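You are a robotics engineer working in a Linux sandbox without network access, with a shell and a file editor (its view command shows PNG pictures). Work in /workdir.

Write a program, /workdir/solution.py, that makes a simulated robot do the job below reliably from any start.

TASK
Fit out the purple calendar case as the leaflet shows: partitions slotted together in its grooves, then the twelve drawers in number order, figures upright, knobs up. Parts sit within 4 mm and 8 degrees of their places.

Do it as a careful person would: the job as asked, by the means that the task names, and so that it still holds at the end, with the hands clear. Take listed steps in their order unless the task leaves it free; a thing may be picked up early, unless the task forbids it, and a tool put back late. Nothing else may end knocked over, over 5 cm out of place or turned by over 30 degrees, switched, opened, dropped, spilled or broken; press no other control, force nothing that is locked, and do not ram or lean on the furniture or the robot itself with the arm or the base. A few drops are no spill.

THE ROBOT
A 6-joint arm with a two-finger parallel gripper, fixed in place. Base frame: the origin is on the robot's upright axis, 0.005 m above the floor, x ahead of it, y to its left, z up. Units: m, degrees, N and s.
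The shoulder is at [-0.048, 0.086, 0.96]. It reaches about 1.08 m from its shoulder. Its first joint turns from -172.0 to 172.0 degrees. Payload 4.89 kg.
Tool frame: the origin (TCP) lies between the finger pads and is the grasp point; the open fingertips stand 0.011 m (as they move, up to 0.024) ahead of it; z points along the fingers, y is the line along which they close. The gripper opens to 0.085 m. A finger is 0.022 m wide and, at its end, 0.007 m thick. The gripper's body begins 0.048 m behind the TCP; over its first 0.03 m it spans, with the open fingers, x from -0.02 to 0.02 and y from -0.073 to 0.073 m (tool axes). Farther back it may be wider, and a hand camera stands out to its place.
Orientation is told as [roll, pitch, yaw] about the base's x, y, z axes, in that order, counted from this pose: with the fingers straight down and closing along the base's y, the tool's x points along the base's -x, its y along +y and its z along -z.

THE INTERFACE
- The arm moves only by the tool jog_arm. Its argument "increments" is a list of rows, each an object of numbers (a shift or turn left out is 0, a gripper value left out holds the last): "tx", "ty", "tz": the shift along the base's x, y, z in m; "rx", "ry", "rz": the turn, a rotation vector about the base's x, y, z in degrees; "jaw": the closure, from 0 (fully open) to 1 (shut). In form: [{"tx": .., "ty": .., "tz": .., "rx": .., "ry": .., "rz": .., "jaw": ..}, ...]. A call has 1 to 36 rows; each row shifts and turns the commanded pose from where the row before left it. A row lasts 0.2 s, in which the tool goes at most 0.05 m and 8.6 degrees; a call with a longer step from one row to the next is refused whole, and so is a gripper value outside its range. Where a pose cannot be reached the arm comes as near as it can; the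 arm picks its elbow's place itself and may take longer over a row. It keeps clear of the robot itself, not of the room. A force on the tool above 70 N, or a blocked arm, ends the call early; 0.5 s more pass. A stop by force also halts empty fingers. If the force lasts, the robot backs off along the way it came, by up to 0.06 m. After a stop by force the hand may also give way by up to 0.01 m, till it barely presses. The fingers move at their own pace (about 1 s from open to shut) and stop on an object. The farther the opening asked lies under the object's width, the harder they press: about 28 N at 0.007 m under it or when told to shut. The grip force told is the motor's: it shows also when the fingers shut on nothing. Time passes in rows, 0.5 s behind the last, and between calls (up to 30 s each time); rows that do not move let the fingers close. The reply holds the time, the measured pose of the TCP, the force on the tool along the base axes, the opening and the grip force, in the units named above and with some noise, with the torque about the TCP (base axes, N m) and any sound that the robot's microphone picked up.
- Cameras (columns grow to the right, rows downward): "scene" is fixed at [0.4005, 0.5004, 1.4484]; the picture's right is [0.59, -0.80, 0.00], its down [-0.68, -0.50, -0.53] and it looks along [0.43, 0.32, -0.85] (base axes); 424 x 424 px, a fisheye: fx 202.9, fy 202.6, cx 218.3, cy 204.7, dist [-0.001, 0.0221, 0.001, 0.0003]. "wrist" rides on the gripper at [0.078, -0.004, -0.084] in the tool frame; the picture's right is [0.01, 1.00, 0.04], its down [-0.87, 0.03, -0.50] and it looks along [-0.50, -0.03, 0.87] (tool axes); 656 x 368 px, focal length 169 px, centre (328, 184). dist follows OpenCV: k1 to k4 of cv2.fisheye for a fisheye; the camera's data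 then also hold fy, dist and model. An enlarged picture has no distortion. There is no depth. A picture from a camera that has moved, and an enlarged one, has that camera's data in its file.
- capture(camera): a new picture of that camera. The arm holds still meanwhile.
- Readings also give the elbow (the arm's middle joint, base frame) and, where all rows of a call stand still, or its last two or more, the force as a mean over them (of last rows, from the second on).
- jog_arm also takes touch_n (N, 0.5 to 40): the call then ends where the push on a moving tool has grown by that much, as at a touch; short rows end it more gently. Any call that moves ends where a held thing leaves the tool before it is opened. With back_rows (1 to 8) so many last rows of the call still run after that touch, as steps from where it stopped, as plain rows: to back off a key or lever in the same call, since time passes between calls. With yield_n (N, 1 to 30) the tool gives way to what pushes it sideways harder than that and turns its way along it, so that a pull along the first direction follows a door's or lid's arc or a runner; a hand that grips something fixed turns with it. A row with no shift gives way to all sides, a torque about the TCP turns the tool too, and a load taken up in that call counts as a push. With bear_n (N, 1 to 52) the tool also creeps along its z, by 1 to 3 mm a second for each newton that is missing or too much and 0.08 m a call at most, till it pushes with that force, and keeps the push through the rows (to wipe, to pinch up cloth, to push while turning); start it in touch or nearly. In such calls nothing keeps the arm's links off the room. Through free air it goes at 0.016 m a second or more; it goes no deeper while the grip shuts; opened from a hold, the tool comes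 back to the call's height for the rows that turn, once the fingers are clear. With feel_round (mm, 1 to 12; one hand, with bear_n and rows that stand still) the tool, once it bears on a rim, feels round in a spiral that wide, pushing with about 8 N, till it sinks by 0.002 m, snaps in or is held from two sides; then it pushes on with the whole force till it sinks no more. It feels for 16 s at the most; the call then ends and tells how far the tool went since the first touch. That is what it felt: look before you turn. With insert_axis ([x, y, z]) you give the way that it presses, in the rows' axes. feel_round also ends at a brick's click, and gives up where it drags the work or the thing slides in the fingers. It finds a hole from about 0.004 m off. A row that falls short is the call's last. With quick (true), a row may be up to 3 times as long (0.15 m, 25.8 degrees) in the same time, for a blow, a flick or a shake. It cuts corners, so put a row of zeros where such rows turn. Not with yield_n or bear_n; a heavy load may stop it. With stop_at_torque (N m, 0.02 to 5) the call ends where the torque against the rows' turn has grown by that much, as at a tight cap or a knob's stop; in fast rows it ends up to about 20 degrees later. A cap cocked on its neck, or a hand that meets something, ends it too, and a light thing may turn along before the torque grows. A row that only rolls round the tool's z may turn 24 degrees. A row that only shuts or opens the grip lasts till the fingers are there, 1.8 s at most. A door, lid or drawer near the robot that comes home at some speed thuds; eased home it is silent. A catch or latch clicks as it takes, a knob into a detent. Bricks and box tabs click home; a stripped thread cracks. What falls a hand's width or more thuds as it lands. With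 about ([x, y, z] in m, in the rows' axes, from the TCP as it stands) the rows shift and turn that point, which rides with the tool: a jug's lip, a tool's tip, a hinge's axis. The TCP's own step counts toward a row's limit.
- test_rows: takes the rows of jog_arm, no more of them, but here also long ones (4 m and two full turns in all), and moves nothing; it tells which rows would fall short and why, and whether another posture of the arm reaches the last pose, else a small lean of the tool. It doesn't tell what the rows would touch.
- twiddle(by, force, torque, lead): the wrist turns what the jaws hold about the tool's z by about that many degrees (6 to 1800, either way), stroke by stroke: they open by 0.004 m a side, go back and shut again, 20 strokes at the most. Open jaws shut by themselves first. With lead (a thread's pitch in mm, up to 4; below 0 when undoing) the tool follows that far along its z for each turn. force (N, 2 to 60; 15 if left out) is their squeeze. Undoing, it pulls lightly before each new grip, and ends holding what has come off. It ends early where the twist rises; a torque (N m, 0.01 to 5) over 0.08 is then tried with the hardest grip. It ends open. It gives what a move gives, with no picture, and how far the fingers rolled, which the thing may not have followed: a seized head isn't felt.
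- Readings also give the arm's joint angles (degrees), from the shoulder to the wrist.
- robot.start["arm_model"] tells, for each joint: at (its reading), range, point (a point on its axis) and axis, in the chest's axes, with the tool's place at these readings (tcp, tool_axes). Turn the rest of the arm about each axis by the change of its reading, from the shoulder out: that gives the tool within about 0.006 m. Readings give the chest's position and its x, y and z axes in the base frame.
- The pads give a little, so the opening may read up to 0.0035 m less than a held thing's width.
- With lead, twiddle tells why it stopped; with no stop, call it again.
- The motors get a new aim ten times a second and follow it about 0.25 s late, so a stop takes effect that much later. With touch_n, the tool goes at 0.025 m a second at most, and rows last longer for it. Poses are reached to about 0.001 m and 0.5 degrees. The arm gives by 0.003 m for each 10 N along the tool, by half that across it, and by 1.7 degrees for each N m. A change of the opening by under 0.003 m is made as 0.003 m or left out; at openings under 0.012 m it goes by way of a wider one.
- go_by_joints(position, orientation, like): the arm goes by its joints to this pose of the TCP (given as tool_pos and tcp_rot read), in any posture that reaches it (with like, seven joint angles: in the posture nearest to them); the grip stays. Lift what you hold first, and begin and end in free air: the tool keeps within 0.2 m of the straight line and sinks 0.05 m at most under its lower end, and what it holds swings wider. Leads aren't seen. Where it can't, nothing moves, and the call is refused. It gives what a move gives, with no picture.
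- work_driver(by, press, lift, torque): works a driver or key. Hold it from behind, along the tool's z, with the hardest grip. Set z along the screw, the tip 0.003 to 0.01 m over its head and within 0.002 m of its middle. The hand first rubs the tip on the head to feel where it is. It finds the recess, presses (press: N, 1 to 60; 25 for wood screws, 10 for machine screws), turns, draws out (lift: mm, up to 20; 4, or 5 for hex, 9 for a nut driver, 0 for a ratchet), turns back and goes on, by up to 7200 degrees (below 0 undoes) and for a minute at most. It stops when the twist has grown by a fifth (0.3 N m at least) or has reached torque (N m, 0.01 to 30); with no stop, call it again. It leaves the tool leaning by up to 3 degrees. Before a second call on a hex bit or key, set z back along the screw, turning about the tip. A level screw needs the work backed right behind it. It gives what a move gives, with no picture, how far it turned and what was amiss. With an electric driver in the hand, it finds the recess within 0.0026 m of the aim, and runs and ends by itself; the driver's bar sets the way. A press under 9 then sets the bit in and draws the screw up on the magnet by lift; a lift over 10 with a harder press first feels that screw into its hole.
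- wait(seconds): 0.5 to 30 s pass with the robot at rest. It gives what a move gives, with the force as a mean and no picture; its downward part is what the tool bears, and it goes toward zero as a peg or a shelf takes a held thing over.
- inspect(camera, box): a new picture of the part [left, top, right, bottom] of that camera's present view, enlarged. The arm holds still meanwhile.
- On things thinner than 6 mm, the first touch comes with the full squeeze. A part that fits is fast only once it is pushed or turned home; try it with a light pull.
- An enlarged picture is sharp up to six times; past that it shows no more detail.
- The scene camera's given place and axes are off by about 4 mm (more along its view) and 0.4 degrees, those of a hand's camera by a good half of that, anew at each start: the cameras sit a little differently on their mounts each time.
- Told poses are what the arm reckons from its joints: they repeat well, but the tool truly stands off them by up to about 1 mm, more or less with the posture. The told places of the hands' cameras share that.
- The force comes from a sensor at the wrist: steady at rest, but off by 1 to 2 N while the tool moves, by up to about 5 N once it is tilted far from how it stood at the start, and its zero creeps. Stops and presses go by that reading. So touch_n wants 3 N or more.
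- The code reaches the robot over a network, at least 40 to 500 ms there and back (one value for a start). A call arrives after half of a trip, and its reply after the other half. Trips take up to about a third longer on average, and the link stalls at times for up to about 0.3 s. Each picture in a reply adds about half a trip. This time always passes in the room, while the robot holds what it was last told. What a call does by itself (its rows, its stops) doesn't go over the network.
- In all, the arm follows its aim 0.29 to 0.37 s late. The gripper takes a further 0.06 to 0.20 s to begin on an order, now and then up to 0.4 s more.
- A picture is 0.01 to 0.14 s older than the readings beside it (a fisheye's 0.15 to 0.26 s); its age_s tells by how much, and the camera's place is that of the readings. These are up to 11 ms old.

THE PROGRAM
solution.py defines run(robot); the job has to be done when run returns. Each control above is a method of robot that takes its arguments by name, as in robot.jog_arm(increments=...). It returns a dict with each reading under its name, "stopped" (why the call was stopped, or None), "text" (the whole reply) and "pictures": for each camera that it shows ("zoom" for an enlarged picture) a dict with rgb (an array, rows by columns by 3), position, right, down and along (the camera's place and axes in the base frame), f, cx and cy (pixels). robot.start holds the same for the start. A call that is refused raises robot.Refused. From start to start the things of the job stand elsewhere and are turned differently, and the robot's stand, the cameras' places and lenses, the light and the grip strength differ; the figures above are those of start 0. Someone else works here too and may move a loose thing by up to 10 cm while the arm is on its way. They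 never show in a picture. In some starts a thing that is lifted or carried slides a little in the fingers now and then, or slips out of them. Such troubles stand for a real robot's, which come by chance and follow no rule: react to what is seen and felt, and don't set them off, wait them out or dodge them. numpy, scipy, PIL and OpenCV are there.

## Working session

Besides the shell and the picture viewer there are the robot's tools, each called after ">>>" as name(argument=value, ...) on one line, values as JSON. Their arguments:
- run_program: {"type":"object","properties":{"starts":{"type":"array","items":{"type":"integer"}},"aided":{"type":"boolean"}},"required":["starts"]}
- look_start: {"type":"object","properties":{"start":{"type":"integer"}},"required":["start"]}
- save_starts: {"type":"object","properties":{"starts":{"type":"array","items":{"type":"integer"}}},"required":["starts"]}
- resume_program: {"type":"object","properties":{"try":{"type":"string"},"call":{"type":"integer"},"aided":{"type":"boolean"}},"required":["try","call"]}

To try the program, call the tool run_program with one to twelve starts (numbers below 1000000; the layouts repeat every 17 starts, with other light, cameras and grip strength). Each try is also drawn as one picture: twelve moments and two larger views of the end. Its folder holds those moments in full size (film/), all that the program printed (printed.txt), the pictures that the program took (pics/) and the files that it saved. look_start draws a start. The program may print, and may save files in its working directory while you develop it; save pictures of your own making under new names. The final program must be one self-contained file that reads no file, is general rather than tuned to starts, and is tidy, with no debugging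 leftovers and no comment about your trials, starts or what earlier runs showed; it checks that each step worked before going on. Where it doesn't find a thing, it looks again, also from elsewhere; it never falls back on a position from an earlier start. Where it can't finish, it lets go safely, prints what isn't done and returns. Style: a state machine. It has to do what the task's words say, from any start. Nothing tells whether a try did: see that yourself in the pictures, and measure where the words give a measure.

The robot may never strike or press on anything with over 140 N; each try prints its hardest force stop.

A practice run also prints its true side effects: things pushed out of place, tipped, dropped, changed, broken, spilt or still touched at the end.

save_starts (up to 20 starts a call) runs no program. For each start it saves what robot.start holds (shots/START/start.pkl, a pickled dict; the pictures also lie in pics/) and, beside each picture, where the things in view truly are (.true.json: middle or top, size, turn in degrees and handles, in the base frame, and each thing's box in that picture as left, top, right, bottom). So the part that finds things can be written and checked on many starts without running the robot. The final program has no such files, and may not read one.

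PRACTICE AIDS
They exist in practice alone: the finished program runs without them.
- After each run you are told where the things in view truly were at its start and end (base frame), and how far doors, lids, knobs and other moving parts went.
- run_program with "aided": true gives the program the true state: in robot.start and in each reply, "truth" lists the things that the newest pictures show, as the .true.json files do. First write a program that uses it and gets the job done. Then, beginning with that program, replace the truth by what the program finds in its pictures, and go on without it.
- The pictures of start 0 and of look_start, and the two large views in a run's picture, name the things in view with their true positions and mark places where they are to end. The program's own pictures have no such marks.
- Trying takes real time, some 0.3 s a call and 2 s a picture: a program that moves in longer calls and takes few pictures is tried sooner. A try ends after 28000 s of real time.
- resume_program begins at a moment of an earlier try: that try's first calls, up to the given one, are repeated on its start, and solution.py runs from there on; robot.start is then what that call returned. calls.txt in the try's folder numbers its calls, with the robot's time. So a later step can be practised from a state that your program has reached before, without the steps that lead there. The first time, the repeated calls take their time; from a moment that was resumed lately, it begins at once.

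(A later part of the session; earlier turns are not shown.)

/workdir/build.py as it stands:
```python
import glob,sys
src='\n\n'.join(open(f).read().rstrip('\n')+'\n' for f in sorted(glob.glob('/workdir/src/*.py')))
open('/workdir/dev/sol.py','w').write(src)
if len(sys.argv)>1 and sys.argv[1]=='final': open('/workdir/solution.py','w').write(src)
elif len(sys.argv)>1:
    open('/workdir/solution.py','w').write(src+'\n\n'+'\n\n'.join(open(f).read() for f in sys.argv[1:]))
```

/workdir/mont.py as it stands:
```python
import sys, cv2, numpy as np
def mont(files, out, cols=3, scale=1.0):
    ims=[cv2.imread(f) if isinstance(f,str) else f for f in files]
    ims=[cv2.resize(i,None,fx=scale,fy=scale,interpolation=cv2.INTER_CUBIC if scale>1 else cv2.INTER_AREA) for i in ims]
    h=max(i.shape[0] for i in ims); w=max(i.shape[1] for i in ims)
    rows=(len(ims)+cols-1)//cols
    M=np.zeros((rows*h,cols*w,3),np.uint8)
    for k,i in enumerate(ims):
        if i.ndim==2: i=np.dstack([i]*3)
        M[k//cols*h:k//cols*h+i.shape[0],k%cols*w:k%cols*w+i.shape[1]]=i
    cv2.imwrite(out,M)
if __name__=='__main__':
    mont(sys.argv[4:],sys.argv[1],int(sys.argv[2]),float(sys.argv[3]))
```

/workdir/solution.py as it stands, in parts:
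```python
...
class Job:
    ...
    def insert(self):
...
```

>>> run_program(starts=[3001,3002,3003,3004,3005,3006,3007,3008,3009,3010,3011,3012], aided=false)

```text
start 3001: the program ran to its end; ended at 1392 s after 588 calls; force stops 0; side effects: none; picture: runs/021_start3001/film.png
truly, at the start (base frame, m): purple calendar case middle [0.697, 0.069, 0.753], turned -112.0 degrees; long partition middle [0.696, 0.409, 0.757], turned -123.0 degrees; long partition middle [0.732, 0.387, 0.757], turned -123.0 degrees; short partition middle [0.771, 0.37, 0.757], turned 57.0 degrees; short partition middle [0.807, 0.347, 0.757], turned 57.0 degrees; short partition middle [0.842, 0.324, 0.757], turned 57.0 degrees; day two drawer middle [0.535, -0.341, 0.758], turned -13.0 degrees; day three drawer middle [0.499, -0.172, 0.758], turned -50.0 degrees; day four drawer middle [0.53, -0.037, 0.758], turned -161.0 degrees; day five drawer middle [0.738, -0.142, 0.758], turned -151.0 degrees; day six drawer middle [0.705, -0.208, 0.758], turned 135.0 degrees; day seven drawer middle [0.59, -0.218, 0.758], turned -141.0 degrees; day eight drawer middle [0.657, -0.384, 0.758], turned 137.0 degrees; day nine drawer middle [0.563, 0.068, 0.758], turned 71.0 degrees; day ten drawer middle [0.756, -0.386, 0.758], turned 176.0 degrees; day eleven drawer middle [0.848, -0.178, 0.758], turned -136.0 degrees
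truly, at the end (base frame, m): purple calendar case middle [0.697, 0.069, 0.753], turned -112.0 degrees; long partition middle [0.719, 0.06, 0.755], turned -112.0 degrees; long partition middle [0.675, 0.078, 0.755], turned -112.0 degrees; short partition middle [0.679, 0.024, 0.755], turned -22.0 degrees; short partition middle [0.697, 0.069, 0.755], turned -22.0 degrees; short partition middle [0.715, 0.113, 0.755], turned -22.0 degrees; day one drawer middle [0.768, 0.118, 0.762], turned -112.0 degrees; day two drawer middle [0.751, 0.073, 0.762], turned -112.0 degrees; day three drawer middle [0.733, 0.028, 0.762], turned -112.0 degrees; day four drawer middle [0.715, -0.017, 0.762], turned -112.0 degrees; day five drawer middle [0.724, 0.135, 0.762], turned -112.0 degrees; day six drawer middle [0.706, 0.09, 0.762], turned -112.0 degrees; day seven drawer middle [0.688, 0.046, 0.762], turned -112.0 degrees; day eight drawer middle [0.67, 0.002, 0.762], turned -112.0 degrees; day nine drawer middle [0.679, 0.153, 0.762], turned -112.0 degrees; day ten drawer middle [0.661, 0.108, 0.762], turned -112.0 degrees
CARRY: stopped in row 1: the held thing left the tool; the commanded pose is now the measured one
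The case is fitted out.

start 3002: the program ran to its end; ended at 1196 s after 653 calls; force stops 0; side effects: none; picture: runs/021_start3002/film.png
truly, at the start (base frame, m): purple calendar case middle [0.693, 0.275, 0.772], turned 118.0 degrees; long partition middle [0.574, 0.601, 0.776], turned -110.0 degrees; long partition middle [0.616, 0.587, 0.776], turned -110.0 degrees; short partition middle [0.657, 0.572, 0.776], turned 70.0 degrees; short partition middle [0.698, 0.558, 0.776], turned 70.0 degrees; short partition middle [0.739, 0.543, 0.776], turned 70.0 degrees; day one drawer middle [0.749, 0.104, 0.777], turned -158.0 degrees; day two drawer middle [0.773, -0.074, 0.777], turned 77.0 degrees; day three drawer middle [0.991, -0.044, 0.777], turned 58.0 degrees; day four drawer middle [0.876, 0.284, 0.777], turned -118.0 degrees; day five drawer middle [0.914, 0.07, 0.777], turned 25.0 degrees; day six drawer middle [0.844, 0.182, 0.777], turned 92.0 degrees; day seven drawer middle [0.849, -0.012, 0.777], turned 91.0 degrees; day eight drawer middle [0.687, 0.02, 0.777], turned 69.0 degrees; day nine drawer middle [0.671, -0.086, 0.777], turned 179.0 degrees; day ten drawer middle [0.76, -0.152, 0.777], turned 47.0 degrees
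truly, at the end (base frame, m): purple calendar case middle [0.693, 0.275, 0.772], turned 119.0 degrees; long partition middle [0.671, 0.263, 0.774], turned 119.0 degrees; long partition middle [0.714, 0.287, 0.774], turned 119.0 degrees; short partition middle [0.669, 0.318, 0.774], turned 29.0 degrees; short partition middle [0.693, 0.275, 0.774], turned 28.0 degrees; short partition middle [0.716, 0.232, 0.774], turned 29.0 degrees; day one drawer middle [0.685, 0.186, 0.781], turned 119.0 degrees; day two drawer middle [0.661, 0.23, 0.781], turned 118.0 degrees; day three drawer middle [0.637, 0.273, 0.781], turned 119.0 degrees; day four drawer middle [0.613, 0.318, 0.781], turned 119.0 degrees; day five drawer middle [0.728, 0.21, 0.781], turned 118.0 degrees; day six drawer middle [0.703, 0.253, 0.781], turned 119.0 degrees; day seven drawer middle [0.68, 0.296, 0.781], turned 119.0 degrees; day eight drawer middle [0.656, 0.34, 0.781], turned 119.0 degrees; day nine drawer middle [0.771, 0.234, 0.781], turned 121.0 degrees; day ten drawer middle [0.748, 0.277, 0.781], turned 119.0 degrees
CARRY: stopped in row 16: the held thing left the tool; the commanded pose is now the measured one
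CARRY: stopped in row 5: the held thing left the tool; the commanded pose is now the measured one
CARRY: stopped in row 4: the held thing left the tool; the commanded pose is now the measured one
CARRY: stopped in row 6: the held thing left the tool; the commanded pose is now the measured one
INSPECT: not every drawer is seen in its cell
INSPECT: not every drawer is seen in its cell
The case is fitted out.

start 3003: the program ran to its end; ended at 1065 s after 549 calls; force stops 0; side effects: none; picture: runs/021_start3003/film.png
truly, at the start (base frame, m): purple calendar case middle [0.73, 0.296, 0.771], turned -85.0 degrees; long partition middle [0.712, 0.529, 0.774], turned -68.0 degrees; long partition middle [0.758, 0.541, 0.774], turned -68.0 degrees; short partition middle [0.796, 0.563, 0.774], turned 112.0 degrees; short partition middle [0.838, 0.581, 0.774], turned 112.0 degrees; short partition middle [0.879, 0.598, 0.774], turned 112.0 degrees; day one drawer middle [0.983, 0.005, 0.776], turned 39.0 degrees; day two drawer middle [0.866, 0.062, 0.776], turned -1.0 degrees; day three drawer middle [0.759, 0.092, 0.776], turned 95.0 degrees; day four drawer middle [0.855, -0.129, 0.776], turned -68.0 degrees; day five drawer middle [0.768, 0.028, 0.776], turned -94.0 degrees; day six drawer middle [0.691, -0.101, 0.776], turned 162.0 degrees; day seven drawer middle [0.668, 0.001, 0.776], turned 95.0 degrees; day eight drawer middle [0.648, 0.104, 0.776], turned 135.0 degrees; day nine drawer middle [0.594, 0.011, 0.776], turned -152.0 degrees; day ten drawer middle [0.888, 0.184, 0.776], turned -55.0 degrees
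truly, at the end (base frame, m): purple calendar case middle [0.731, 0.297, 0.77], turned -85.0 degrees; long partition middle [0.756, 0.299, 0.772], turned -85.0 degrees; long partition middle [0.705, 0.295, 0.772], turned -85.0 degrees; short partition middle [0.736, 0.246, 0.772], turned -175.0 degrees; short partition middle [0.731, 0.297, 0.772], turned -175.0 degrees; short partition middle [0.727, 0.348, 0.772], turned -175.0 degrees; day one drawer middle [0.775, 0.378, 0.78], turned -84.0 degrees; day two drawer middle [0.779, 0.327, 0.78], turned -85.0 degrees; day three drawer middle [0.785, 0.276, 0.78], turned -85.0 degrees; day four drawer middle [0.789, 0.225, 0.78], turned -85.0 degrees; day five drawer middle [0.724, 0.374, 0.78], turned -85.0 degrees; day six drawer middle [0.73, 0.322, 0.78], turned -85.0 degrees; day seven drawer middle [0.733, 0.271, 0.78], turned -85.0 degrees; day eight drawer middle [0.737, 0.221, 0.78], turned -85.0 degrees; day nine drawer middle [0.673, 0.369, 0.78], turned -86.0 degrees; day ten drawer middle [0.678, 0.317, 0.78], turned -85.0 degrees
INSERT: a long partition caught on an edge
CARRY: stopped in row 5: the held thing left the tool; the commanded pose is now the measured one
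APPROACH: a short partition doesn't keep its place
The case is fitted out.

start 3004: the program ran to its end; ended at 1167 s after 577 calls; force stops 0; side effects: none; picture: runs/021_start3004/film.png
truly, at the start (base frame, m): purple calendar case middle [0.696, 0.103, 0.767], turned -104.0 degrees; long partition middle [0.623, 0.355, 0.771], turned -67.0 degrees; long partition middle [0.665, 0.373, 0.771], turned -67.0 degrees; short partition middle [0.708, 0.391, 0.771], turned -68.0 degrees; short partition middle [0.75, 0.409, 0.771], turned 113.0 degrees; short partition middle [0.792, 0.427, 0.771], turned 113.0 degrees; day one drawer middle [0.513, -0.106, 0.772], turned 93.0 degrees; day two drawer middle [0.554, -0.015, 0.772], turned 125.0 degrees; day three drawer middle [0.819, -0.201, 0.772], turned -16.0 degrees; day four drawer middle [0.675, -0.252, 0.772], turned 10.0 degrees; day five drawer middle [0.981, -0.213, 0.772], turned -120.0 degrees; day six drawer middle [0.575, -0.238, 0.772], turned -49.0 degrees; day seven drawer middle [0.556, 0.12, 0.772], turned -51.0 degrees; day eight drawer middle [0.517, -0.282, 0.772], turned -33.0 degrees; day nine drawer middle [0.671, -0.375, 0.772], turned 77.0 degrees; day ten drawer middle [0.715, -0.13, 0.772], turned 109.0 degrees
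truly, at the end (base frame, m): purple calendar case middle [0.695, 0.103, 0.767], turned -104.0 degrees; long partition middle [0.72, 0.097, 0.769], turned -104.0 degrees; long partition middle [0.669, 0.109, 0.769], turned 76.0 degrees; short partition middle [0.683, 0.052, 0.769], turned -14.0 degrees; short partition middle [0.694, 0.103, 0.769], turned 166.0 degrees; short partition middle [0.707, 0.153, 0.769], turned 166.0 degrees; day one drawer middle [0.764, 0.167, 0.776], turned -104.0 degrees; day two drawer middle [0.752, 0.116, 0.776], turned -104.0 degrees; day three drawer middle [0.739, 0.065, 0.776], turned -104.0 degrees; day four drawer middle [0.727, 0.014, 0.776], turned -104.0 degrees; day five drawer middle [0.714, 0.179, 0.776], turned -102.0 degrees; day six drawer middle [0.701, 0.129, 0.776], turned -104.0 degrees; day seven drawer middle [0.689, 0.077, 0.776], turned -104.0 degrees; day eight drawer middle [0.676, 0.027, 0.776], turned -104.0 degrees; day nine drawer middle [0.663, 0.192, 0.776], turned -104.0 degrees; day ten drawer middle [0.65, 0.141, 0.776], turned -104.0 degrees
CARRY: stopped in row 12: the held thing left the tool; the commanded pose is now the measured one
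CARRY: stopped in row 6: the held thing left the tool; the commanded pose is now the measured one
The case is fitted out.

start 3005: the program ran to its end; ended at 1526 s after 657 calls; force stops 0; side effects: none; picture: runs/021_start3005/film.png
truly, at the start (base frame, m): purple calendar case middle [0.722, 0.314, 0.772], turned -81.0 degrees; long partition middle [0.596, 0.611, 0.776], turned -89.0 degrees; long partition middle [0.641, 0.612, 0.776], turned -89.0 degrees; short partition middle [0.685, 0.613, 0.776], turned 91.0 degrees; short partition middle [0.73, 0.614, 0.776], turned 91.0 degrees; short partition middle [0.775, 0.615, 0.776], turned -89.0 degrees; day one drawer middle [0.658, 0.007, 0.777], turned 66.0 degrees; day two drawer middle [0.59, 0.312, 0.777], turned -179.0 degrees; day three drawer middle [0.838, -0.052, 0.777], turned 126.0 degrees; day four drawer middle [0.565, -0.143, 0.777], turned 89.0 degrees; day five drawer middle [0.926, 0.116, 0.777], turned -114.0 degrees; day six drawer middle [0.827, 0.056, 0.777], turned -136.0 degrees; day seven drawer middle [0.587, 0.06, 0.777], turned -30.0 degrees; day eight drawer middle [0.803, 0.132, 0.777], turned -35.0 degrees; day nine drawer middle [0.715, 0.143, 0.777], turned -115.0 degrees; day ten drawer middle [0.949, -0.047, 0.777], turned -1.0 degrees
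truly, at the end (base frame, m): purple calendar case middle [0.723, 0.313, 0.772], turned -81.0 degrees; long partition middle [0.747, 0.317, 0.774], turned -81.0 degrees; long partition middle [0.697, 0.31, 0.774], turned -81.0 degrees; short partition middle [0.73, 0.263, 0.774], turned -171.0 degrees; short partition middle [0.722, 0.314, 0.774], turned -171.0 degrees; short partition middle [0.715, 0.364, 0.774], turned 9.0 degrees; day one drawer middle [0.761, 0.396, 0.781], turned -81.0 degrees; day two drawer middle [0.769, 0.346, 0.781], turned -81.0 degrees; day three drawer middle [0.777, 0.297, 0.781], turned -81.0 degrees; day four drawer middle [0.784, 0.246, 0.781], turned -81.0 degrees; day five drawer middle [0.711, 0.388, 0.781], turned -81.0 degrees; day six drawer middle [0.718, 0.338, 0.781], turned -81.0 degrees; day seven drawer middle [0.727, 0.288, 0.781], turned -81.0 degrees; day eight drawer middle [0.735, 0.239, 0.781], turned -81.0 degrees; day nine drawer middle [0.661, 0.381, 0.781], turned -81.0 degrees; day ten drawer middle [0.668, 0.33, 0.781], turned -81.0 degrees
CHECK: a long partition doesn't sit home
SEARCH: a long partition isn't in view
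The case is fitted out.

start 3006: the program ran to its end; ended at 918 s after 479 calls; force stops 0; side effects: none; picture: runs/021_start3006/film.png
truly, at the start (base frame, m): purple calendar case middle [0.796, 0.25, 0.756], turned -104.0 degrees; long partition middle [0.682, 0.526, 0.759], turned -95.0 degrees; long partition middle [0.724, 0.522, 0.759], turned -95.0 degrees; short partition middle [0.767, 0.518, 0.759], turned 85.0 degrees; short partition middle [0.81, 0.515, 0.759], turned 85.0 degrees; short partition middle [0.852, 0.511, 0.759], turned 85.0 degrees; day one drawer middle [0.949, -0.047, 0.761], turned 10.0 degrees; day two drawer middle [0.601, -0.1, 0.761], turned 144.0 degrees; day three drawer middle [0.957, 0.15, 0.761], turned -57.0 degrees; day four drawer middle [0.882, -0.179, 0.761], turned 176.0 degrees; day five drawer middle [0.651, 0.105, 0.761], turned 82.0 degrees; day six drawer middle [0.667, 0.296, 0.761], turned -139.0 degrees; day seven drawer middle [0.627, 0.233, 0.761], turned -118.0 degrees; day eight drawer middle [0.964, -0.168, 0.761], turned 88.0 degrees; day nine drawer middle [0.649, -0.135, 0.761], turned 52.0 degrees; day ten drawer middle [0.795, 0.033, 0.761], turned 103.0 degrees
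truly, at the end (base frame, m): purple calendar case middle [0.799, 0.25, 0.756], turned -104.0 degrees; long partition middle [0.823, 0.244, 0.757], turned -104.0 degrees; long partition middle [0.776, 0.256, 0.757], turned -104.0 degrees; short partition middle [0.787, 0.203, 0.757], turned -14.0 degrees; short partition middle [0.799, 0.25, 0.757], turned 166.0 degrees; short partition middle [0.811, 0.297, 0.757], turned 166.0 degrees; day one drawer middle [0.864, 0.31, 0.764], turned -104.0 degrees; day two drawer middle [0.852, 0.262, 0.764], turned -104.0 degrees; day three drawer middle [0.84, 0.216, 0.764], turned -104.0 degrees; day four drawer middle [0.83, 0.168, 0.764], turned -104.0 degrees; day five drawer middle [0.816, 0.321, 0.764], turned -103.0 degrees; day six drawer middle [0.806, 0.274, 0.764], turned -104.0 degrees; day seven drawer middle [0.794, 0.227, 0.764], turned -103.0 degrees; day eight drawer middle [0.782, 0.179, 0.764], turned -103.0 degrees; day nine drawer middle [0.769, 0.333, 0.764], turned -103.0 degrees; day ten drawer middle [0.759, 0.285, 0.764], turned -104.0 degrees
The case is fitted out.

start 3007: the program ran to its end; ended at 1057 s after 480 calls; force stops 0; side effects: none; picture: runs/021_start3007/film.png
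truly, at the start (base frame, m): purple calendar case middle [0.683, 0.182, 0.768], turned -87.0 degrees; long partition middle [0.599, 0.451, 0.771], turned -107.0 degrees; long partition middle [0.639, 0.439, 0.771], turned -107.0 degrees; short partition middle [0.679, 0.421, 0.771], turned 73.0 degrees; short partition middle [0.719, 0.408, 0.771], turned 73.0 degrees; short partition middle [0.76, 0.396, 0.771], turned 73.0 degrees; day one drawer middle [0.621, -0.096, 0.772], turned 113.0 degrees; day two drawer middle [0.691, -0.166, 0.772], turned 97.0 degrees; day three drawer middle [0.798, -0.051, 0.772], turned -180.0 degrees; day four drawer middle [0.626, 0.017, 0.772], turned -126.0 degrees; day five drawer middle [0.867, 0.027, 0.772], turned 114.0 degrees; day six drawer middle [0.543, 0.129, 0.772], turned 121.0 degrees; day seven drawer middle [0.565, -0.153, 0.772], turned 99.0 degrees; day eight drawer middle [0.769, -0.243, 0.772], turned -11.0 degrees; day nine drawer middle [0.921, -0.021, 0.772], turned 100.0 degrees; day ten drawer middle [0.561, -0.034, 0.772], turned -55.0 degrees
truly, at the end (base frame, m): purple calendar case middle [0.683, 0.182, 0.768], turned -87.0 degrees; long partition middle [0.707, 0.183, 0.769], turned 93.0 degrees; long partition middle [0.659, 0.181, 0.769], turned 93.0 degrees; short partition middle [0.685, 0.134, 0.769], turned 3.0 degrees; short partition middle [0.683, 0.182, 0.769], turned 3.0 degrees; short partition middle [0.681, 0.23, 0.769], turned 3.0 degrees; day one drawer middle [0.728, 0.256, 0.776], turned -87.0 degrees; day two drawer middle [0.73, 0.209, 0.776], turned -88.0 degrees; day three drawer middle [0.733, 0.161, 0.776], turned -87.0 degrees; day four drawer middle [0.735,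 0.112, 0.776], turned -87.0 degrees; day five drawer middle [0.679, 0.253, 0.776], turned -87.0 degrees; day six drawer middle [0.682, 0.206, 0.776], turned -88.0 degrees; day seven drawer middle [0.684, 0.158, 0.776], turned -87.0 degrees; day eight drawer middle [0.686, 0.109, 0.776], turned -87.0 degrees; day nine drawer middle [0.631, 0.252, 0.776], turned -87.0 degrees; day ten drawer middle [0.634, 0.204, 0.776], turned -88.0 degrees
APPROACH: drawer 6 isn't where it was
The case is fitted out.

start 3008: the program ran to its end; ended at 888 s after 476 calls; force stops 0; side effects: none; picture: runs/021_start3008/film.png
truly, at the start (base frame, m): purple calendar case middle [0.735, 0.316, 0.763], turned -77.0 degrees; long partition middle [0.695, 0.599, 0.766], turned -88.0 degrees; long partition middle [0.74, 0.601, 0.766], turned -88.0 degrees; short partition middle [0.785, 0.603, 0.766], turned 92.0 degrees; short partition middle [0.831, 0.604, 0.766], turned 92.0 degrees; short partition middle [0.876, 0.606, 0.766], turned 92.0 degrees; day one drawer middle [0.712, -0.08, 0.768], turned 29.0 degrees; day two drawer middle [0.755, 0.069, 0.768], turned -101.0 degrees; day three drawer middle [0.928, -0.081, 0.768], turned 95.0 degrees; day four drawer middle [0.6, 0.063, 0.768], turned 56.0 degrees; day five drawer middle [0.599, 0.155, 0.768], turned -55.0 degrees; day six drawer middle [0.627, -0.139, 0.768], turned 108.0 degrees; day seven drawer middle [0.889, 0.147, 0.768], turned 179.0 degrees; day eight drawer middle [0.874, 0.399, 0.768], turned -125.0 degrees; day nine drawer middle [0.876, 0.071, 0.768], turned 132.0 degrees; day ten drawer middle [0.699, 0.142, 0.768], turned -82.0 degrees
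truly, at the end (base frame, m): purple calendar case middle [0.736, 0.317, 0.763], turned -77.0 degrees; long partition middle [0.761, 0.323, 0.764], turned -77.0 degrees; long partition middle [0.711, 0.311, 0.764], turned 103.0 degrees; short partition middle [0.748, 0.268, 0.764], turned -167.0 degrees; short partition middle [0.736, 0.317, 0.764], turned -167.0 degrees; short partition middle [0.724, 0.367, 0.764], turned -167.0 degrees; day one drawer middle [0.768, 0.404, 0.772], turned -76.0 degrees; day two drawer middle [0.78, 0.354, 0.772], turned -77.0 degrees; day three drawer middle [0.791, 0.304, 0.772], turned -77.0 degrees; day four drawer middle [0.804, 0.255, 0.772], turned -77.0 degrees; day five drawer middle [0.719, 0.392, 0.772], turned -77.0 degrees; day six drawer middle [0.73, 0.342, 0.772], turned -77.0 degrees; day seven drawer middle [0.742, 0.293, 0.772], turned -77.0 degrees; day eight drawer middle [0.754, 0.242, 0.772], turned -76.0 degrees; day nine drawer middle [0.668, 0.38, 0.772], turned -77.0 degrees; day ten drawer middle [0.681, 0.33, 0.772], turned -77.0 degrees
The case is fitted out.

start 3009: the program ran to its end; ended at 966 s after 551 calls; force stops 0; side effects: none; picture: runs/021_start3009/film.png
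truly, at the start (base frame, m): purple calendar case middle [0.697, 0.336, 0.76], turned -157.0 degrees; long partition middle [0.638, 0.575, 0.764], turned -70.0 degrees; long partition middle [0.682, 0.591, 0.764], turned -70.0 degrees; short partition middle [0.725, 0.606, 0.764], turned 110.0 degrees; short partition middle [0.769, 0.622, 0.764], turned 110.0 degrees; short partition middle [0.812, 0.638, 0.764], turned 110.0 degrees; day one drawer middle [0.678, -0.131, 0.765], turned -102.0 degrees; day two drawer middle [0.846, 0.049, 0.765], turned -139.0 degrees; day three drawer middle [0.826, -0.033, 0.765], turned -128.0 degrees; day four drawer middle [0.871, 0.233, 0.765], turned -90.0 degrees; day five drawer middle [0.803, 0.149, 0.765], turned -54.0 degrees; day six drawer middle [0.908, -0.068, 0.765], turned 170.0 degrees; day seven drawer middle [0.903, 0.159, 0.765], turned 178.0 degrees; day eight drawer middle [0.589, 0.083, 0.765], turned -1.0 degrees; day nine drawer middle [0.909, 0.32, 0.765], turned -104.0 degrees; day ten drawer middle [0.694, 0.174, 0.765], turned -64.0 degrees
truly, at the end (base frame, m): purple calendar case middle [0.697, 0.336, 0.76], turned -157.0 degrees; long partition middle [0.708, 0.312, 0.762], turned 23.0 degrees; long partition middle [0.687, 0.36, 0.762], turned 24.0 degrees; short partition middle [0.649, 0.315, 0.762], turned 113.0 degrees; short partition middle [0.697, 0.336, 0.762], turned 113.0 degrees; short partition middle [0.745, 0.357, 0.762], turned 114.0 degrees; day one drawer middle [0.791, 0.319, 0.769], turned -156.0 degrees; day two drawer middle [0.743, 0.298, 0.769], turned -157.0 degrees; day three drawer middle [0.694, 0.278, 0.769], turned -156.0 degrees; day four drawer middle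 [0.646, 0.257, 0.769], turned -157.0 degrees; day five drawer middle [0.77, 0.367, 0.769], turned -156.0 degrees; day six drawer middle [0.721, 0.345, 0.769], turned -156.0 degrees; day seven drawer middle [0.674, 0.325, 0.769], turned -157.0 degrees; day eight drawer middle [0.625, 0.304, 0.769], turned -157.0 degrees; day nine drawer middle [0.748, 0.415, 0.769], turned -157.0 degrees; day ten drawer middle [0.7, 0.394, 0.769], turned -156.0 degrees
CARRY: stopped in row 5: the held thing left the tool; the commanded pose is now the measured one
CARRY: stopped in row 5: the held thing left the tool; the commanded pose is now the measured one
The case is fitted out.

start 3010: the program ran to its end; ended at 901 s after 485 calls; force stops 0; side effects: none; picture: runs/021_start3010/film.png
truly, at the start (base frame, m): purple calendar case middle [0.677, 0.255, 0.771], turned -103.0 degrees; long partition middle [0.677, 0.567, 0.775], turned -102.0 degrees; long partition middle [0.718, 0.558, 0.775], turned -102.0 degrees; short partition middle [0.76, 0.55, 0.775], turned 78.0 degrees; short partition middle [0.801, 0.541, 0.775], turned 78.0 degrees; short partition middle [0.842, 0.533, 0.775], turned 78.0 degrees; day one drawer middle [0.832, 0.354, 0.776], turned 163.0 degrees; day two drawer middle [0.559, 0.064, 0.776], turned 78.0 degrees; day three drawer middle [0.549, -0.12, 0.776], turned 15.0 degrees; day four drawer middle [0.557, -0.022, 0.776], turned -149.0 degrees; day five drawer middle [0.793, -0.081, 0.776], turned 157.0 degrees; day six drawer middle [0.686, 0.013, 0.776], turned -71.0 degrees; day seven drawer middle [0.799, 0.036, 0.776], turned 120.0 degrees; day eight drawer middle [0.812, 0.171, 0.776], turned 120.0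 degrees; day nine drawer middle [0.534, 0.401, 0.776], turned -169.0 degrees; day ten drawer middle [0.688, -0.169, 0.776], turned -8.0 degrees
truly, at the end (base frame, m): purple calendar case middle [0.677, 0.254, 0.771], turned -103.0 degrees; long partition middle [0.7, 0.249, 0.773], turned -103.0 degrees; long partition middle [0.653, 0.26, 0.773], turned -103.0 degrees; short partition middle [0.666, 0.208, 0.773], turned -13.0 degrees; short partition middle [0.677, 0.255, 0.773], turned -13.0 degrees; short partition middle [0.688, 0.301, 0.773], turned 167.0 degrees; day one drawer middle [0.741, 0.314, 0.779], turned -104.0 degrees; day two drawer middle [0.729, 0.267, 0.779], turned -103.0 degrees; day three drawer middle [0.718, 0.22, 0.779], turned -104.0 degrees; day four drawer middle [0.707, 0.173, 0.779], turned -103.0 degrees; day five drawer middle [0.694, 0.324, 0.779], turned -103.0 degrees; day six drawer middle [0.681, 0.277, 0.779], turned -103.0 degrees; day seven drawer middle [0.671, 0.231, 0.779], turned -103.0 degrees; day eight drawer middle [0.66, 0.185, 0.779], turned -104.0 degrees; day nine drawer middle [0.646, 0.335, 0.779], turned -103.0 degrees; day ten drawer middle [0.635, 0.288, 0.779], turned -103.0 degrees
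MEASURE_CASE: the case's label isn't in view
The case is fitted out.

start 3011: the program ran to its end; ended at 822 s after 469 calls; force stops 0; side effects: none; picture: runs/021_start3011/film.png
truly, at the start (base frame, m): purple calendar case middle [0.676, 0.22, 0.772], turned -174.0 degrees; long partition middle [0.563, 0.459, 0.776], turned -68.0 degrees; long partition middle [0.606, 0.477, 0.776], turned -68.0 degrees; short partition middle [0.649, 0.494, 0.776], turned 112.0 degrees; short partition middle [0.691, 0.511, 0.776], turned 112.0 degrees; short partition middle [0.734, 0.528, 0.776], turned 112.0 degrees; day one drawer middle [0.805, -0.096, 0.777], turned 99.0 degrees; day two drawer middle [0.653, -0.135, 0.777], turned 125.0 degrees; day three drawer middle [0.487, -0.179, 0.777], turned 141.0 degrees; day four drawer middle [0.587, 0.061, 0.777], turned -155.0 degrees; day five drawer middle [0.499, 0.192, 0.777], turned 148.0 degrees; day six drawer middle [0.577, -0.043, 0.777], turned -100.0 degrees; day seven drawer middle [0.56, -0.198, 0.777], turned -58.0 degrees; day eight drawer middle [0.497, 0.321, 0.777], turned -81.0 degrees; day nine drawer middle [0.473, -0.067, 0.777], turned -146.0 degrees; day ten drawer middle [0.474, 0.066, 0.777], turned -76.0 degrees
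truly, at the end (base frame, m): purple calendar case middle [0.676, 0.219, 0.772], turned -174.0 degrees; long partition middle [0.679, 0.194, 0.774], turned 6.0 degrees; long partition middle [0.674, 0.245, 0.774], turned 6.0 degrees; short partition middle [0.624, 0.214, 0.774], turned 96.0 degrees; short partition middle [0.677, 0.219, 0.774], turned 96.0 degrees; short partition middle [0.728, 0.225, 0.774], turned 96.0 degrees; day one drawer middle [0.759, 0.175, 0.781], turned -174.0 degrees; day two drawer middle [0.708, 0.17, 0.781], turned -174.0 degrees; day three drawer middle [0.656, 0.165, 0.781], turned -174.0 degrees; day four drawer middle [0.604, 0.159, 0.781], turned -174.0 degrees; day five drawer middle [0.754, 0.227, 0.781], turned -174.0 degrees; day six drawer middle [0.702, 0.223, 0.781], turned -174.0 degrees; day seven drawer middle [0.65, 0.217, 0.781], turned -174.0 degrees; day eight drawer middle [0.598, 0.211, 0.781], turned -175.0 degrees; day nine drawer middle [0.748, 0.279, 0.781], turned -174.0 degrees; day ten drawer middle [0.697, 0.275, 0.781], turned -174.0 degrees
The case is fitted out.

start 3012: the program ran to its end; ended at 926 s after 455 calls; force stops 0; side effects: none; picture: runs/021_start3012/film.png
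truly, at the start (base frame, m): purple calendar case middle [0.689, 0.12, 0.754], turned -99.0 degrees; long partition middle [0.58, 0.491, 0.758], turned -121.0 degrees; long partition middle [0.618, 0.468, 0.758], turned -121.0 degrees; short partition middle [0.655, 0.445, 0.758], turned 59.0 degrees; short partition middle [0.693, 0.422, 0.758], turned 59.0 degrees; short partition middle [0.745, 0.377, 0.752], turned 60.0 degrees; day one drawer middle [0.502, -0.196, 0.759], turned -137.0 degrees; day two drawer middle [0.698, -0.04, 0.759], turned -53.0 degrees; day three drawer middle [0.738, -0.119, 0.759], turned -74.0 degrees; day four drawer middle [0.688, -0.325, 0.759], turned -134.0 degrees; day five drawer middle [0.835, -0.263, 0.759], turned 75.0 degrees; day six drawer middle [0.752, -0.263, 0.759], turned -3.0 degrees; day seven drawer middle [0.831, 0.202, 0.759], turned 112.0 degrees; day eight drawer middle [0.984, -0.126, 0.759], turned -177.0 degrees; day nine drawer middle [0.529, 0.209, 0.759], turned -72.0 degrees; day ten drawer middle [0.553, -0.027, 0.759], turned 145.0 degrees
truly, at the end (base frame, m): purple calendar case middle [0.689, 0.12, 0.754], turned -100.0 degrees; long partition middle [0.714, 0.116, 0.756], turned -100.0 degrees; long partition middle [0.664, 0.125, 0.756], turned -100.0 degrees; short partition middle [0.68, 0.071, 0.756], turned -10.0 degrees; short partition middle [0.689, 0.121, 0.756], turned -10.0 degrees; short partition middle [0.698, 0.17, 0.756], turned -9.0 degrees; day one drawer middle [0.75, 0.186, 0.763], turned -100.0 degrees; day two drawer middle [0.742, 0.136, 0.763], turned -100.0 degrees; day three drawer middle [0.734, 0.088, 0.763], turned -99.0 degrees; day four drawer middle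 [0.726, 0.038, 0.763], turned -99.0 degrees; day five drawer middle [0.702, 0.194, 0.763], turned -99.0 degrees; day six drawer middle [0.694, 0.145, 0.763], turned -99.0 degrees; day seven drawer middle [0.685, 0.096, 0.763], turned -100.0 degrees; day eight drawer middle [0.677, 0.047, 0.763], turned -100.0 degrees; day nine drawer middle [0.652, 0.202, 0.763], turned -99.0 degrees; day ten drawer middle [0.644, 0.153, 0.763], turned -100.0 degrees
The case is fitted out.
```

```bash
cd /workdir && cp solution.py /tmp/solution_v5.py && cp -r src /tmp/src_v5; cat > dev/ends.py <<'E'
import sys,glob,os,cv2; sys.path.insert(0,'/workdir/dev')
from mont import mont
ims=[]
for d in sorted(glob.glob('/workdir/runs/%s*'%sys.argv[1])):
    fs=sorted(glob.glob(d+'/pics/*_zoom.png'),key=lambda f:int(os.path.basename(f).split('_')[0]))
    im=cv2.imread(fs[-3])[60:300,178:478]; im=cv2.resize(im,None,fx=1.4,fy=1.4,interpolation=cv2.INTER_CUBIC); cv2.putText(im,d[-9:],(4,16),0,0.55,(0,255,255),1); ims.append(im)
mont(ims,'/tmp/m.png',4,1)
E
python3 dev/ends.py 021; ls runs/021_start3005; head -c 600 runs/021_start3005/calls.txt
```

```text
calls.txt
film
film.png
pics
printed.txt
solution.py
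1 4.1 s jog_arm
2 4.4 s inspect
3 10.6 s jog_arm
4 11.0 s inspect
5 13.7 s jog_arm
6 14.1 s inspect
7 21.0 s jog_arm
8 21.3 s inspect
9 25.7 s jog_arm
10 26.0 s inspect
11 30.4 s jog_arm
12 30.7 s inspect
13 33.7 s jog_arm
14 34.1 s inspect
15 39.5 s jog_arm
16 39.9 s inspect
17 45.6 s jog_arm
18 46.0 s inspect
19 50.6 s jog_arm
20 50.9 s inspect
21 55.3 s jog_arm
22 55.7 s inspect
23 60.5 s jog_arm
24 60.9 s inspect
25 65.3 s jog_arm
26 65.7 s inspect
27 71.2 s jog_arm
28 71.6 s inspect
29 76.2 s jog_arm
30 76.5 s inspect
31 80.6 s jog_arm
32 81.0 s inspect
33 90.9 s jog_arm
34 91.3 s inspect
```

View /tmp/m.png

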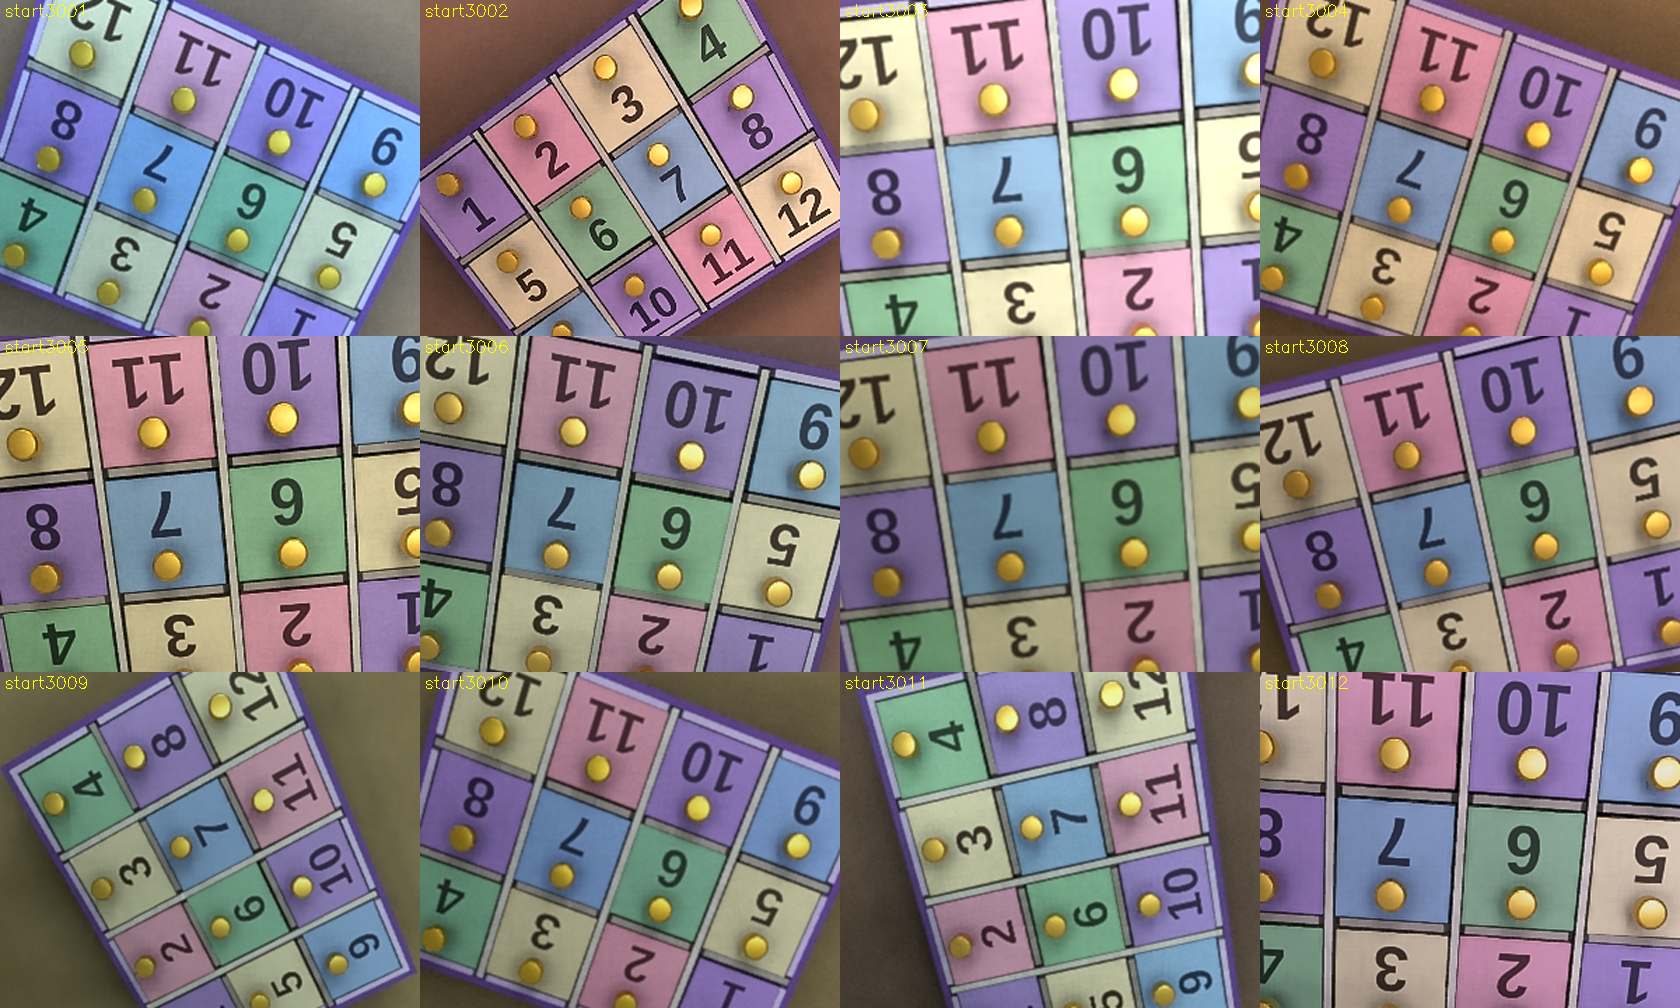

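```bash
cd /workdir && cat > dev/pv.py <<'E'
import sys,glob,os,cv2; sys.path.insert(0,'/workdir/dev')
from mont import mont
d=glob.glob('/workdir/runs/'+sys.argv[1].replace('_','*'))[0]; lo,hi=int(sys.argv[2]),int(sys.argv[3])
ims=[]
for f in sorted(glob.glob(d+'/pics/*_zoom.png'),key=lambda f:int(os.path.basename(f).split('_')[0]))[lo:hi]:
    im=cv2.imread(f); cv2.putText(im,os.path.basename(f),(4,16),0,0.55,(0,255,255),1); ims.append(im)
mont(ims,'/tmp/m.png',4 if len(ims)>6 else 3 if len(ims)>4 else 2,0.6 if len(ims)>6 else 0.8 if len(ims)>4 else 1)
E
python3 dev/pv.py 021_3005 19 39
```

```text
(no output)
```

View /tmp/m.png

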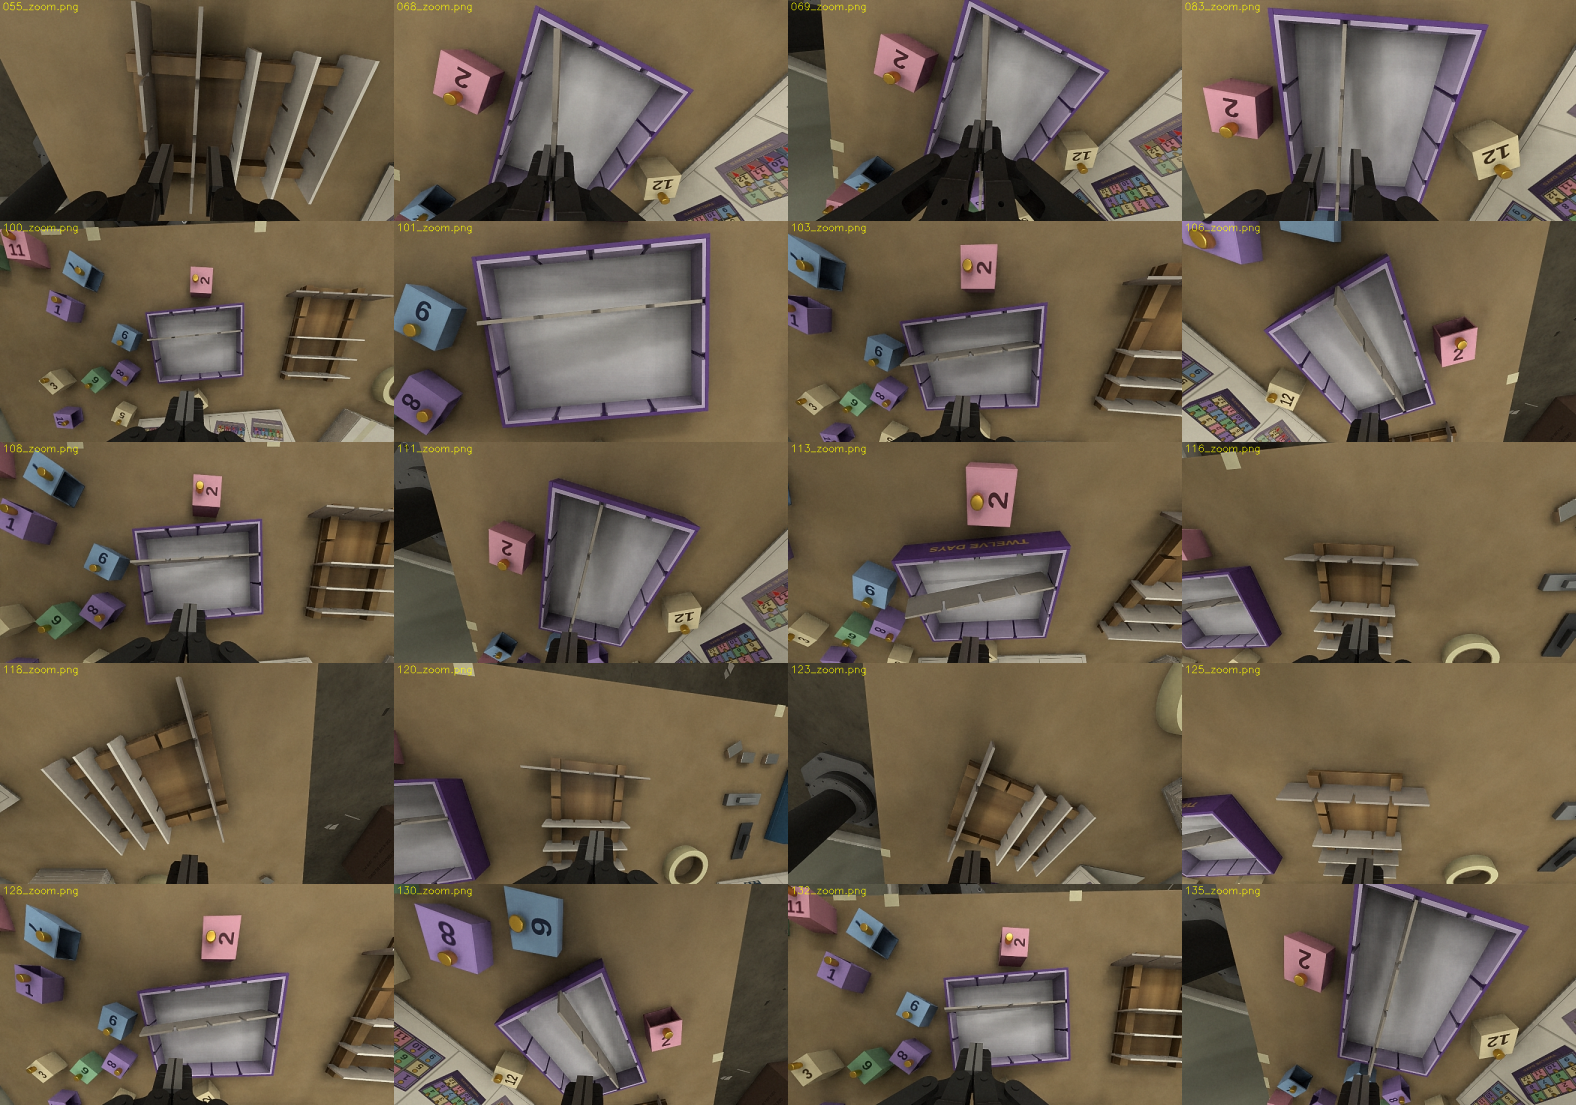

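```bash
cd /workdir && cat dev/trace.py dev/spy.py; python3 build.py dev/spy.py dev/trace.py
```

```text
NAMES='one two three four five six seven eight nine ten eleven twelve'.split()
def true_of(job,part,near=None):
    near=part.near if near is None else near
    tr=job.robot.truth or []
    key='day %s drawer'%NAMES[part.number-1] if isinstance(part,Drawer) else ('long' if part.length==LONG else 'short')+' partition'
    c=sorted([t for t in tr if key in t['name']],key=lambda t:0 if near is None else np.linalg.norm(near-t['centre']))[:1]
    return [(t['centre'],t['yaw'],t['tilt'],t['foot_top_z']) for t in c]
def gkind(g): return 'scoop' if g.scoop else 'firm' if g.firm else 'tip' if g.width==0 else 'face' if g.width<0.02 else 'body'
SNAPS={}
def snap(j):
    T=j.table
    if T is None: return None
    return dict(aim=j.arm.aim,case=T.case,z=T.z,stand=T.stand,misses=list(T.misses),parts=[(p.pose,p.done,p.home,p.near,p.tint) for p in T.parts],i=j.part and T.parts.index(j.part),purpose=j.purpose and j.purpose.name,plan=j.plan and (tuple(j.plan.grip),*j.plan[1:]),hold=j.hold,motion=j.motion,drawn=j.drawn,failed=j.failed and j.failed.name)
def restore(j,s,st):
    j.table=T=Table(j.arm,s['case'],st['unit']); T.z,T.stand,T.misses=s['z'],s['stand'],s['misses']; j.arm.aim=s['aim']
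    for p,v in zip(T.parts,s['parts']): p.pose,p.done,p.home,p.near,p.tint=v
    j.part=None if s['i'] is None else T.parts[s['i']]; j.purpose=s['purpose'] and State[s['purpose']]; j.failed=s['failed'] and State[s['failed']]
    j.plan=s['plan'] and Plan(Grip(*s['plan'][0]),*s['plan'][1:]); j.hold,j.motion,j.drawn=s['hold'],s['motion'],s['drawn']
    j.eye.mount=st['mount']; j.eye.mounts=[st['mount']]*9; j.eye.correction=st['correction']
RESUME=None
def wrap_state(name):
    f=getattr(Job,name)
    def g(self):
        n0=self.robot.n; SNAPS[n0,name]=snap(self); self.robot.state=name
        if name=='recover': print('!! recover',self.robot.n,self.part and self.part.name,self.arm.gap,mm(self.arm.pose)[:3])
        try: return f(self)
        finally:
            x=''; p=self.part
            if name=='measure_case' and self.table: x=(mm(self.table.case),self.table.unit*210600,mm(self.eye.correction))
            if name=='choose': x=(p and p.name,self.motion is not None and mm(self.motion))
            if name=='approach' and self.plan and p.pose is not None:
                a,b=(yaw_and_tilt(P[:3,:3]) for P in (way_of(self.plan.grip,p.pose)[0],self.plan.target@self.plan.grip.tool))
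                x='%s %s c%.0f yaw%.0f/%.0f tilt%.0f/%.0f lean%.0f->%.0f'%(self.purpose.name,gkind(self.plan.grip),self.plan.cost,a[0],b[0],np.linalg.norm(a[1]),np.linalg.norm(b[1]),lean(p.pose),lean(self.plan.target))
            if name=='take': x=self.arm.gap
            if name in('insert','set_down'): x=mm(inverse(self.plan.target)@(self.arm.pose@self.hold if self.hold is not None else p.pose))
            if name=='search' and p: x=('!!',p.pose is not None and (p.near*1000,round(lean(p.pose))),true_of(self,p))
            print(name,n0,self.robot.n,x)
    setattr(Job,name,g)
for st in State:
    if st is not State.END: wrap_state(st.name.lower())
def wrap_refit(cls,name):
    f=getattr(cls,name)
    def g(self,view,pose):
        r=f(self,view,pose); print('   ',name,round(r.quality,2),mm(inverse(pose)@r.pose)); return r
    setattr(cls,name,g)
for c in (Drawer,Partition):
    for n in ('refit','refit_held'): wrap_refit(c,n)
_ss=Partition.slide_seen
def ss(self,*a):
    r=_ss(self,*a); print('    slide',round(r*1000,1)); return r
Partition.slide_seen=ss
_fc=Job.follow_case
def fc(self):
    c=self.table.case; r=_fc(self); print('    case',r,mm(inverse(c)@self.table.case)[[0,1,5]]); return r
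Job.follow_case=fc
_pr=Job.press
def pr(self,*a):
    r=_pr(self,*a); print('    press',round(r*1000,1),self.arm.reading['contact_force']); return r
Job.press=pr
_sf=Drawer.shows_figure
def sf(self,view,pose):
    n,l=read_figure(view,pose,self.unit); print('    figure',self.number,n,'%.2f'%l); return _sf(self,view,pose)
Drawer.shows_figure=sf
_rc=Part.recognise; QS=[]
def rc(self,views,guess):
    r=_rc(self,views,guess); QS.append(r); return r
Part.recognise=rc
_np=Table.note_part; SEARCHES=[]
def np_(self,part,views,centre):
    QS.clear(); SEARCHES.append(dict(call=LOOKS[-1][0],i=self.parts.index(part),centre=centre,case=self.case,stand=self.stand,parts=[(p.pose,p.done,p.home,p.near,p.tint) for p in self.parts]))
    _np(self,part,views,centre); SEARCHES[-1]['found']=part.pose
    print('    note_part',[(round(float(f.quality),2),(apply(f.pose,part.centre)*1000).round().tolist()) for f in sorted(QS,key=lambda f:-f.quality)[:1]])
Table.note_part=np_
_lk=Eye.look; LOOKS=[]
def lk(self,*a,**k):
    v=_lk(self,*a,**k); LOOKS.append((self.robot.n,self.arm.gap)); return v
Eye.look=lk
def run(robot):
    spy=Spy(robot); start=robot.start
    if RESUME:
        name,s,st=RESUME; now=robot.capture(camera='wrist'); start=spy.start={**st['start'],**robot.wait(seconds=0.5),'pictures':now['pictures']}
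    job=Job(spy); spy.job=job
    if RESUME: restore(job,s,st); job.find_case=lambda:State[name.upper()]
    try: job.run()
    finally:
        T=job.table
        pickle.dump(dict(mount=job.eye.mount,correction=job.eye.correction,looks=LOOKS,searches=SEARCHES,snaps=SNAPS,calls=spy.calls,case=T and T.case,unit=T and T.unit,parts=T and [(p.pose,p.done) for p in T.parts],start={k:v for k,v in start.items() if k!='pictures'}),open('state.pkl','wb'))
    print(' '*3000)
import pickle,time
np.set_printoptions(suppress=True,linewidth=200,precision=2)
def mm(T): return np.r_[T[:3,3]*1000,spin_of(T[:3,:3])]
WATCH=()
class Spy:
    def __init__(s,robot): s.r=robot; s.start=robot.start; s.Refused=robot.Refused; s.truth=robot.start.get('truth'); s.n=0; s.calls={}; s.state=None
    def __getattr__(s,name):
        def f(**k):
            r=getattr(s.r,name)(**k); s.n+=1
            if r.get('truth'): s.truth=r['truth']
            if name=='jog_arm': s.calls[s.n]=(s.job.arm.aim,k,r['text'])
            if r['stopped']: print('   [call',s.n,r['stopped'][:60],r.get('contact_force'),r.get('moment'),r.get('finger_gap'),']')
            if 'sound' in r['text'] or 'heard' in r['text']: print('   [',s.n,[l for l in r['text'].split('\n') if 'sound' in l or 'heard' in l],']')
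            if name=='jog_arm' and s.state in WATCH:
                c=s.r.capture(camera='wrist'); s.truth=c.get('truth'); s.n+=1
                print('      W',s.n-1,s.state,np.array(r['tool_pos'])*1000,r['tcp_rot'],r['contact_force'],r['finger_gap'],true_of(s.job,s.job.part,np.array(r['tool_pos'])),[t['centre'][:2] for t in s.truth if 'case' in t['name']])
            return r
        return f
```

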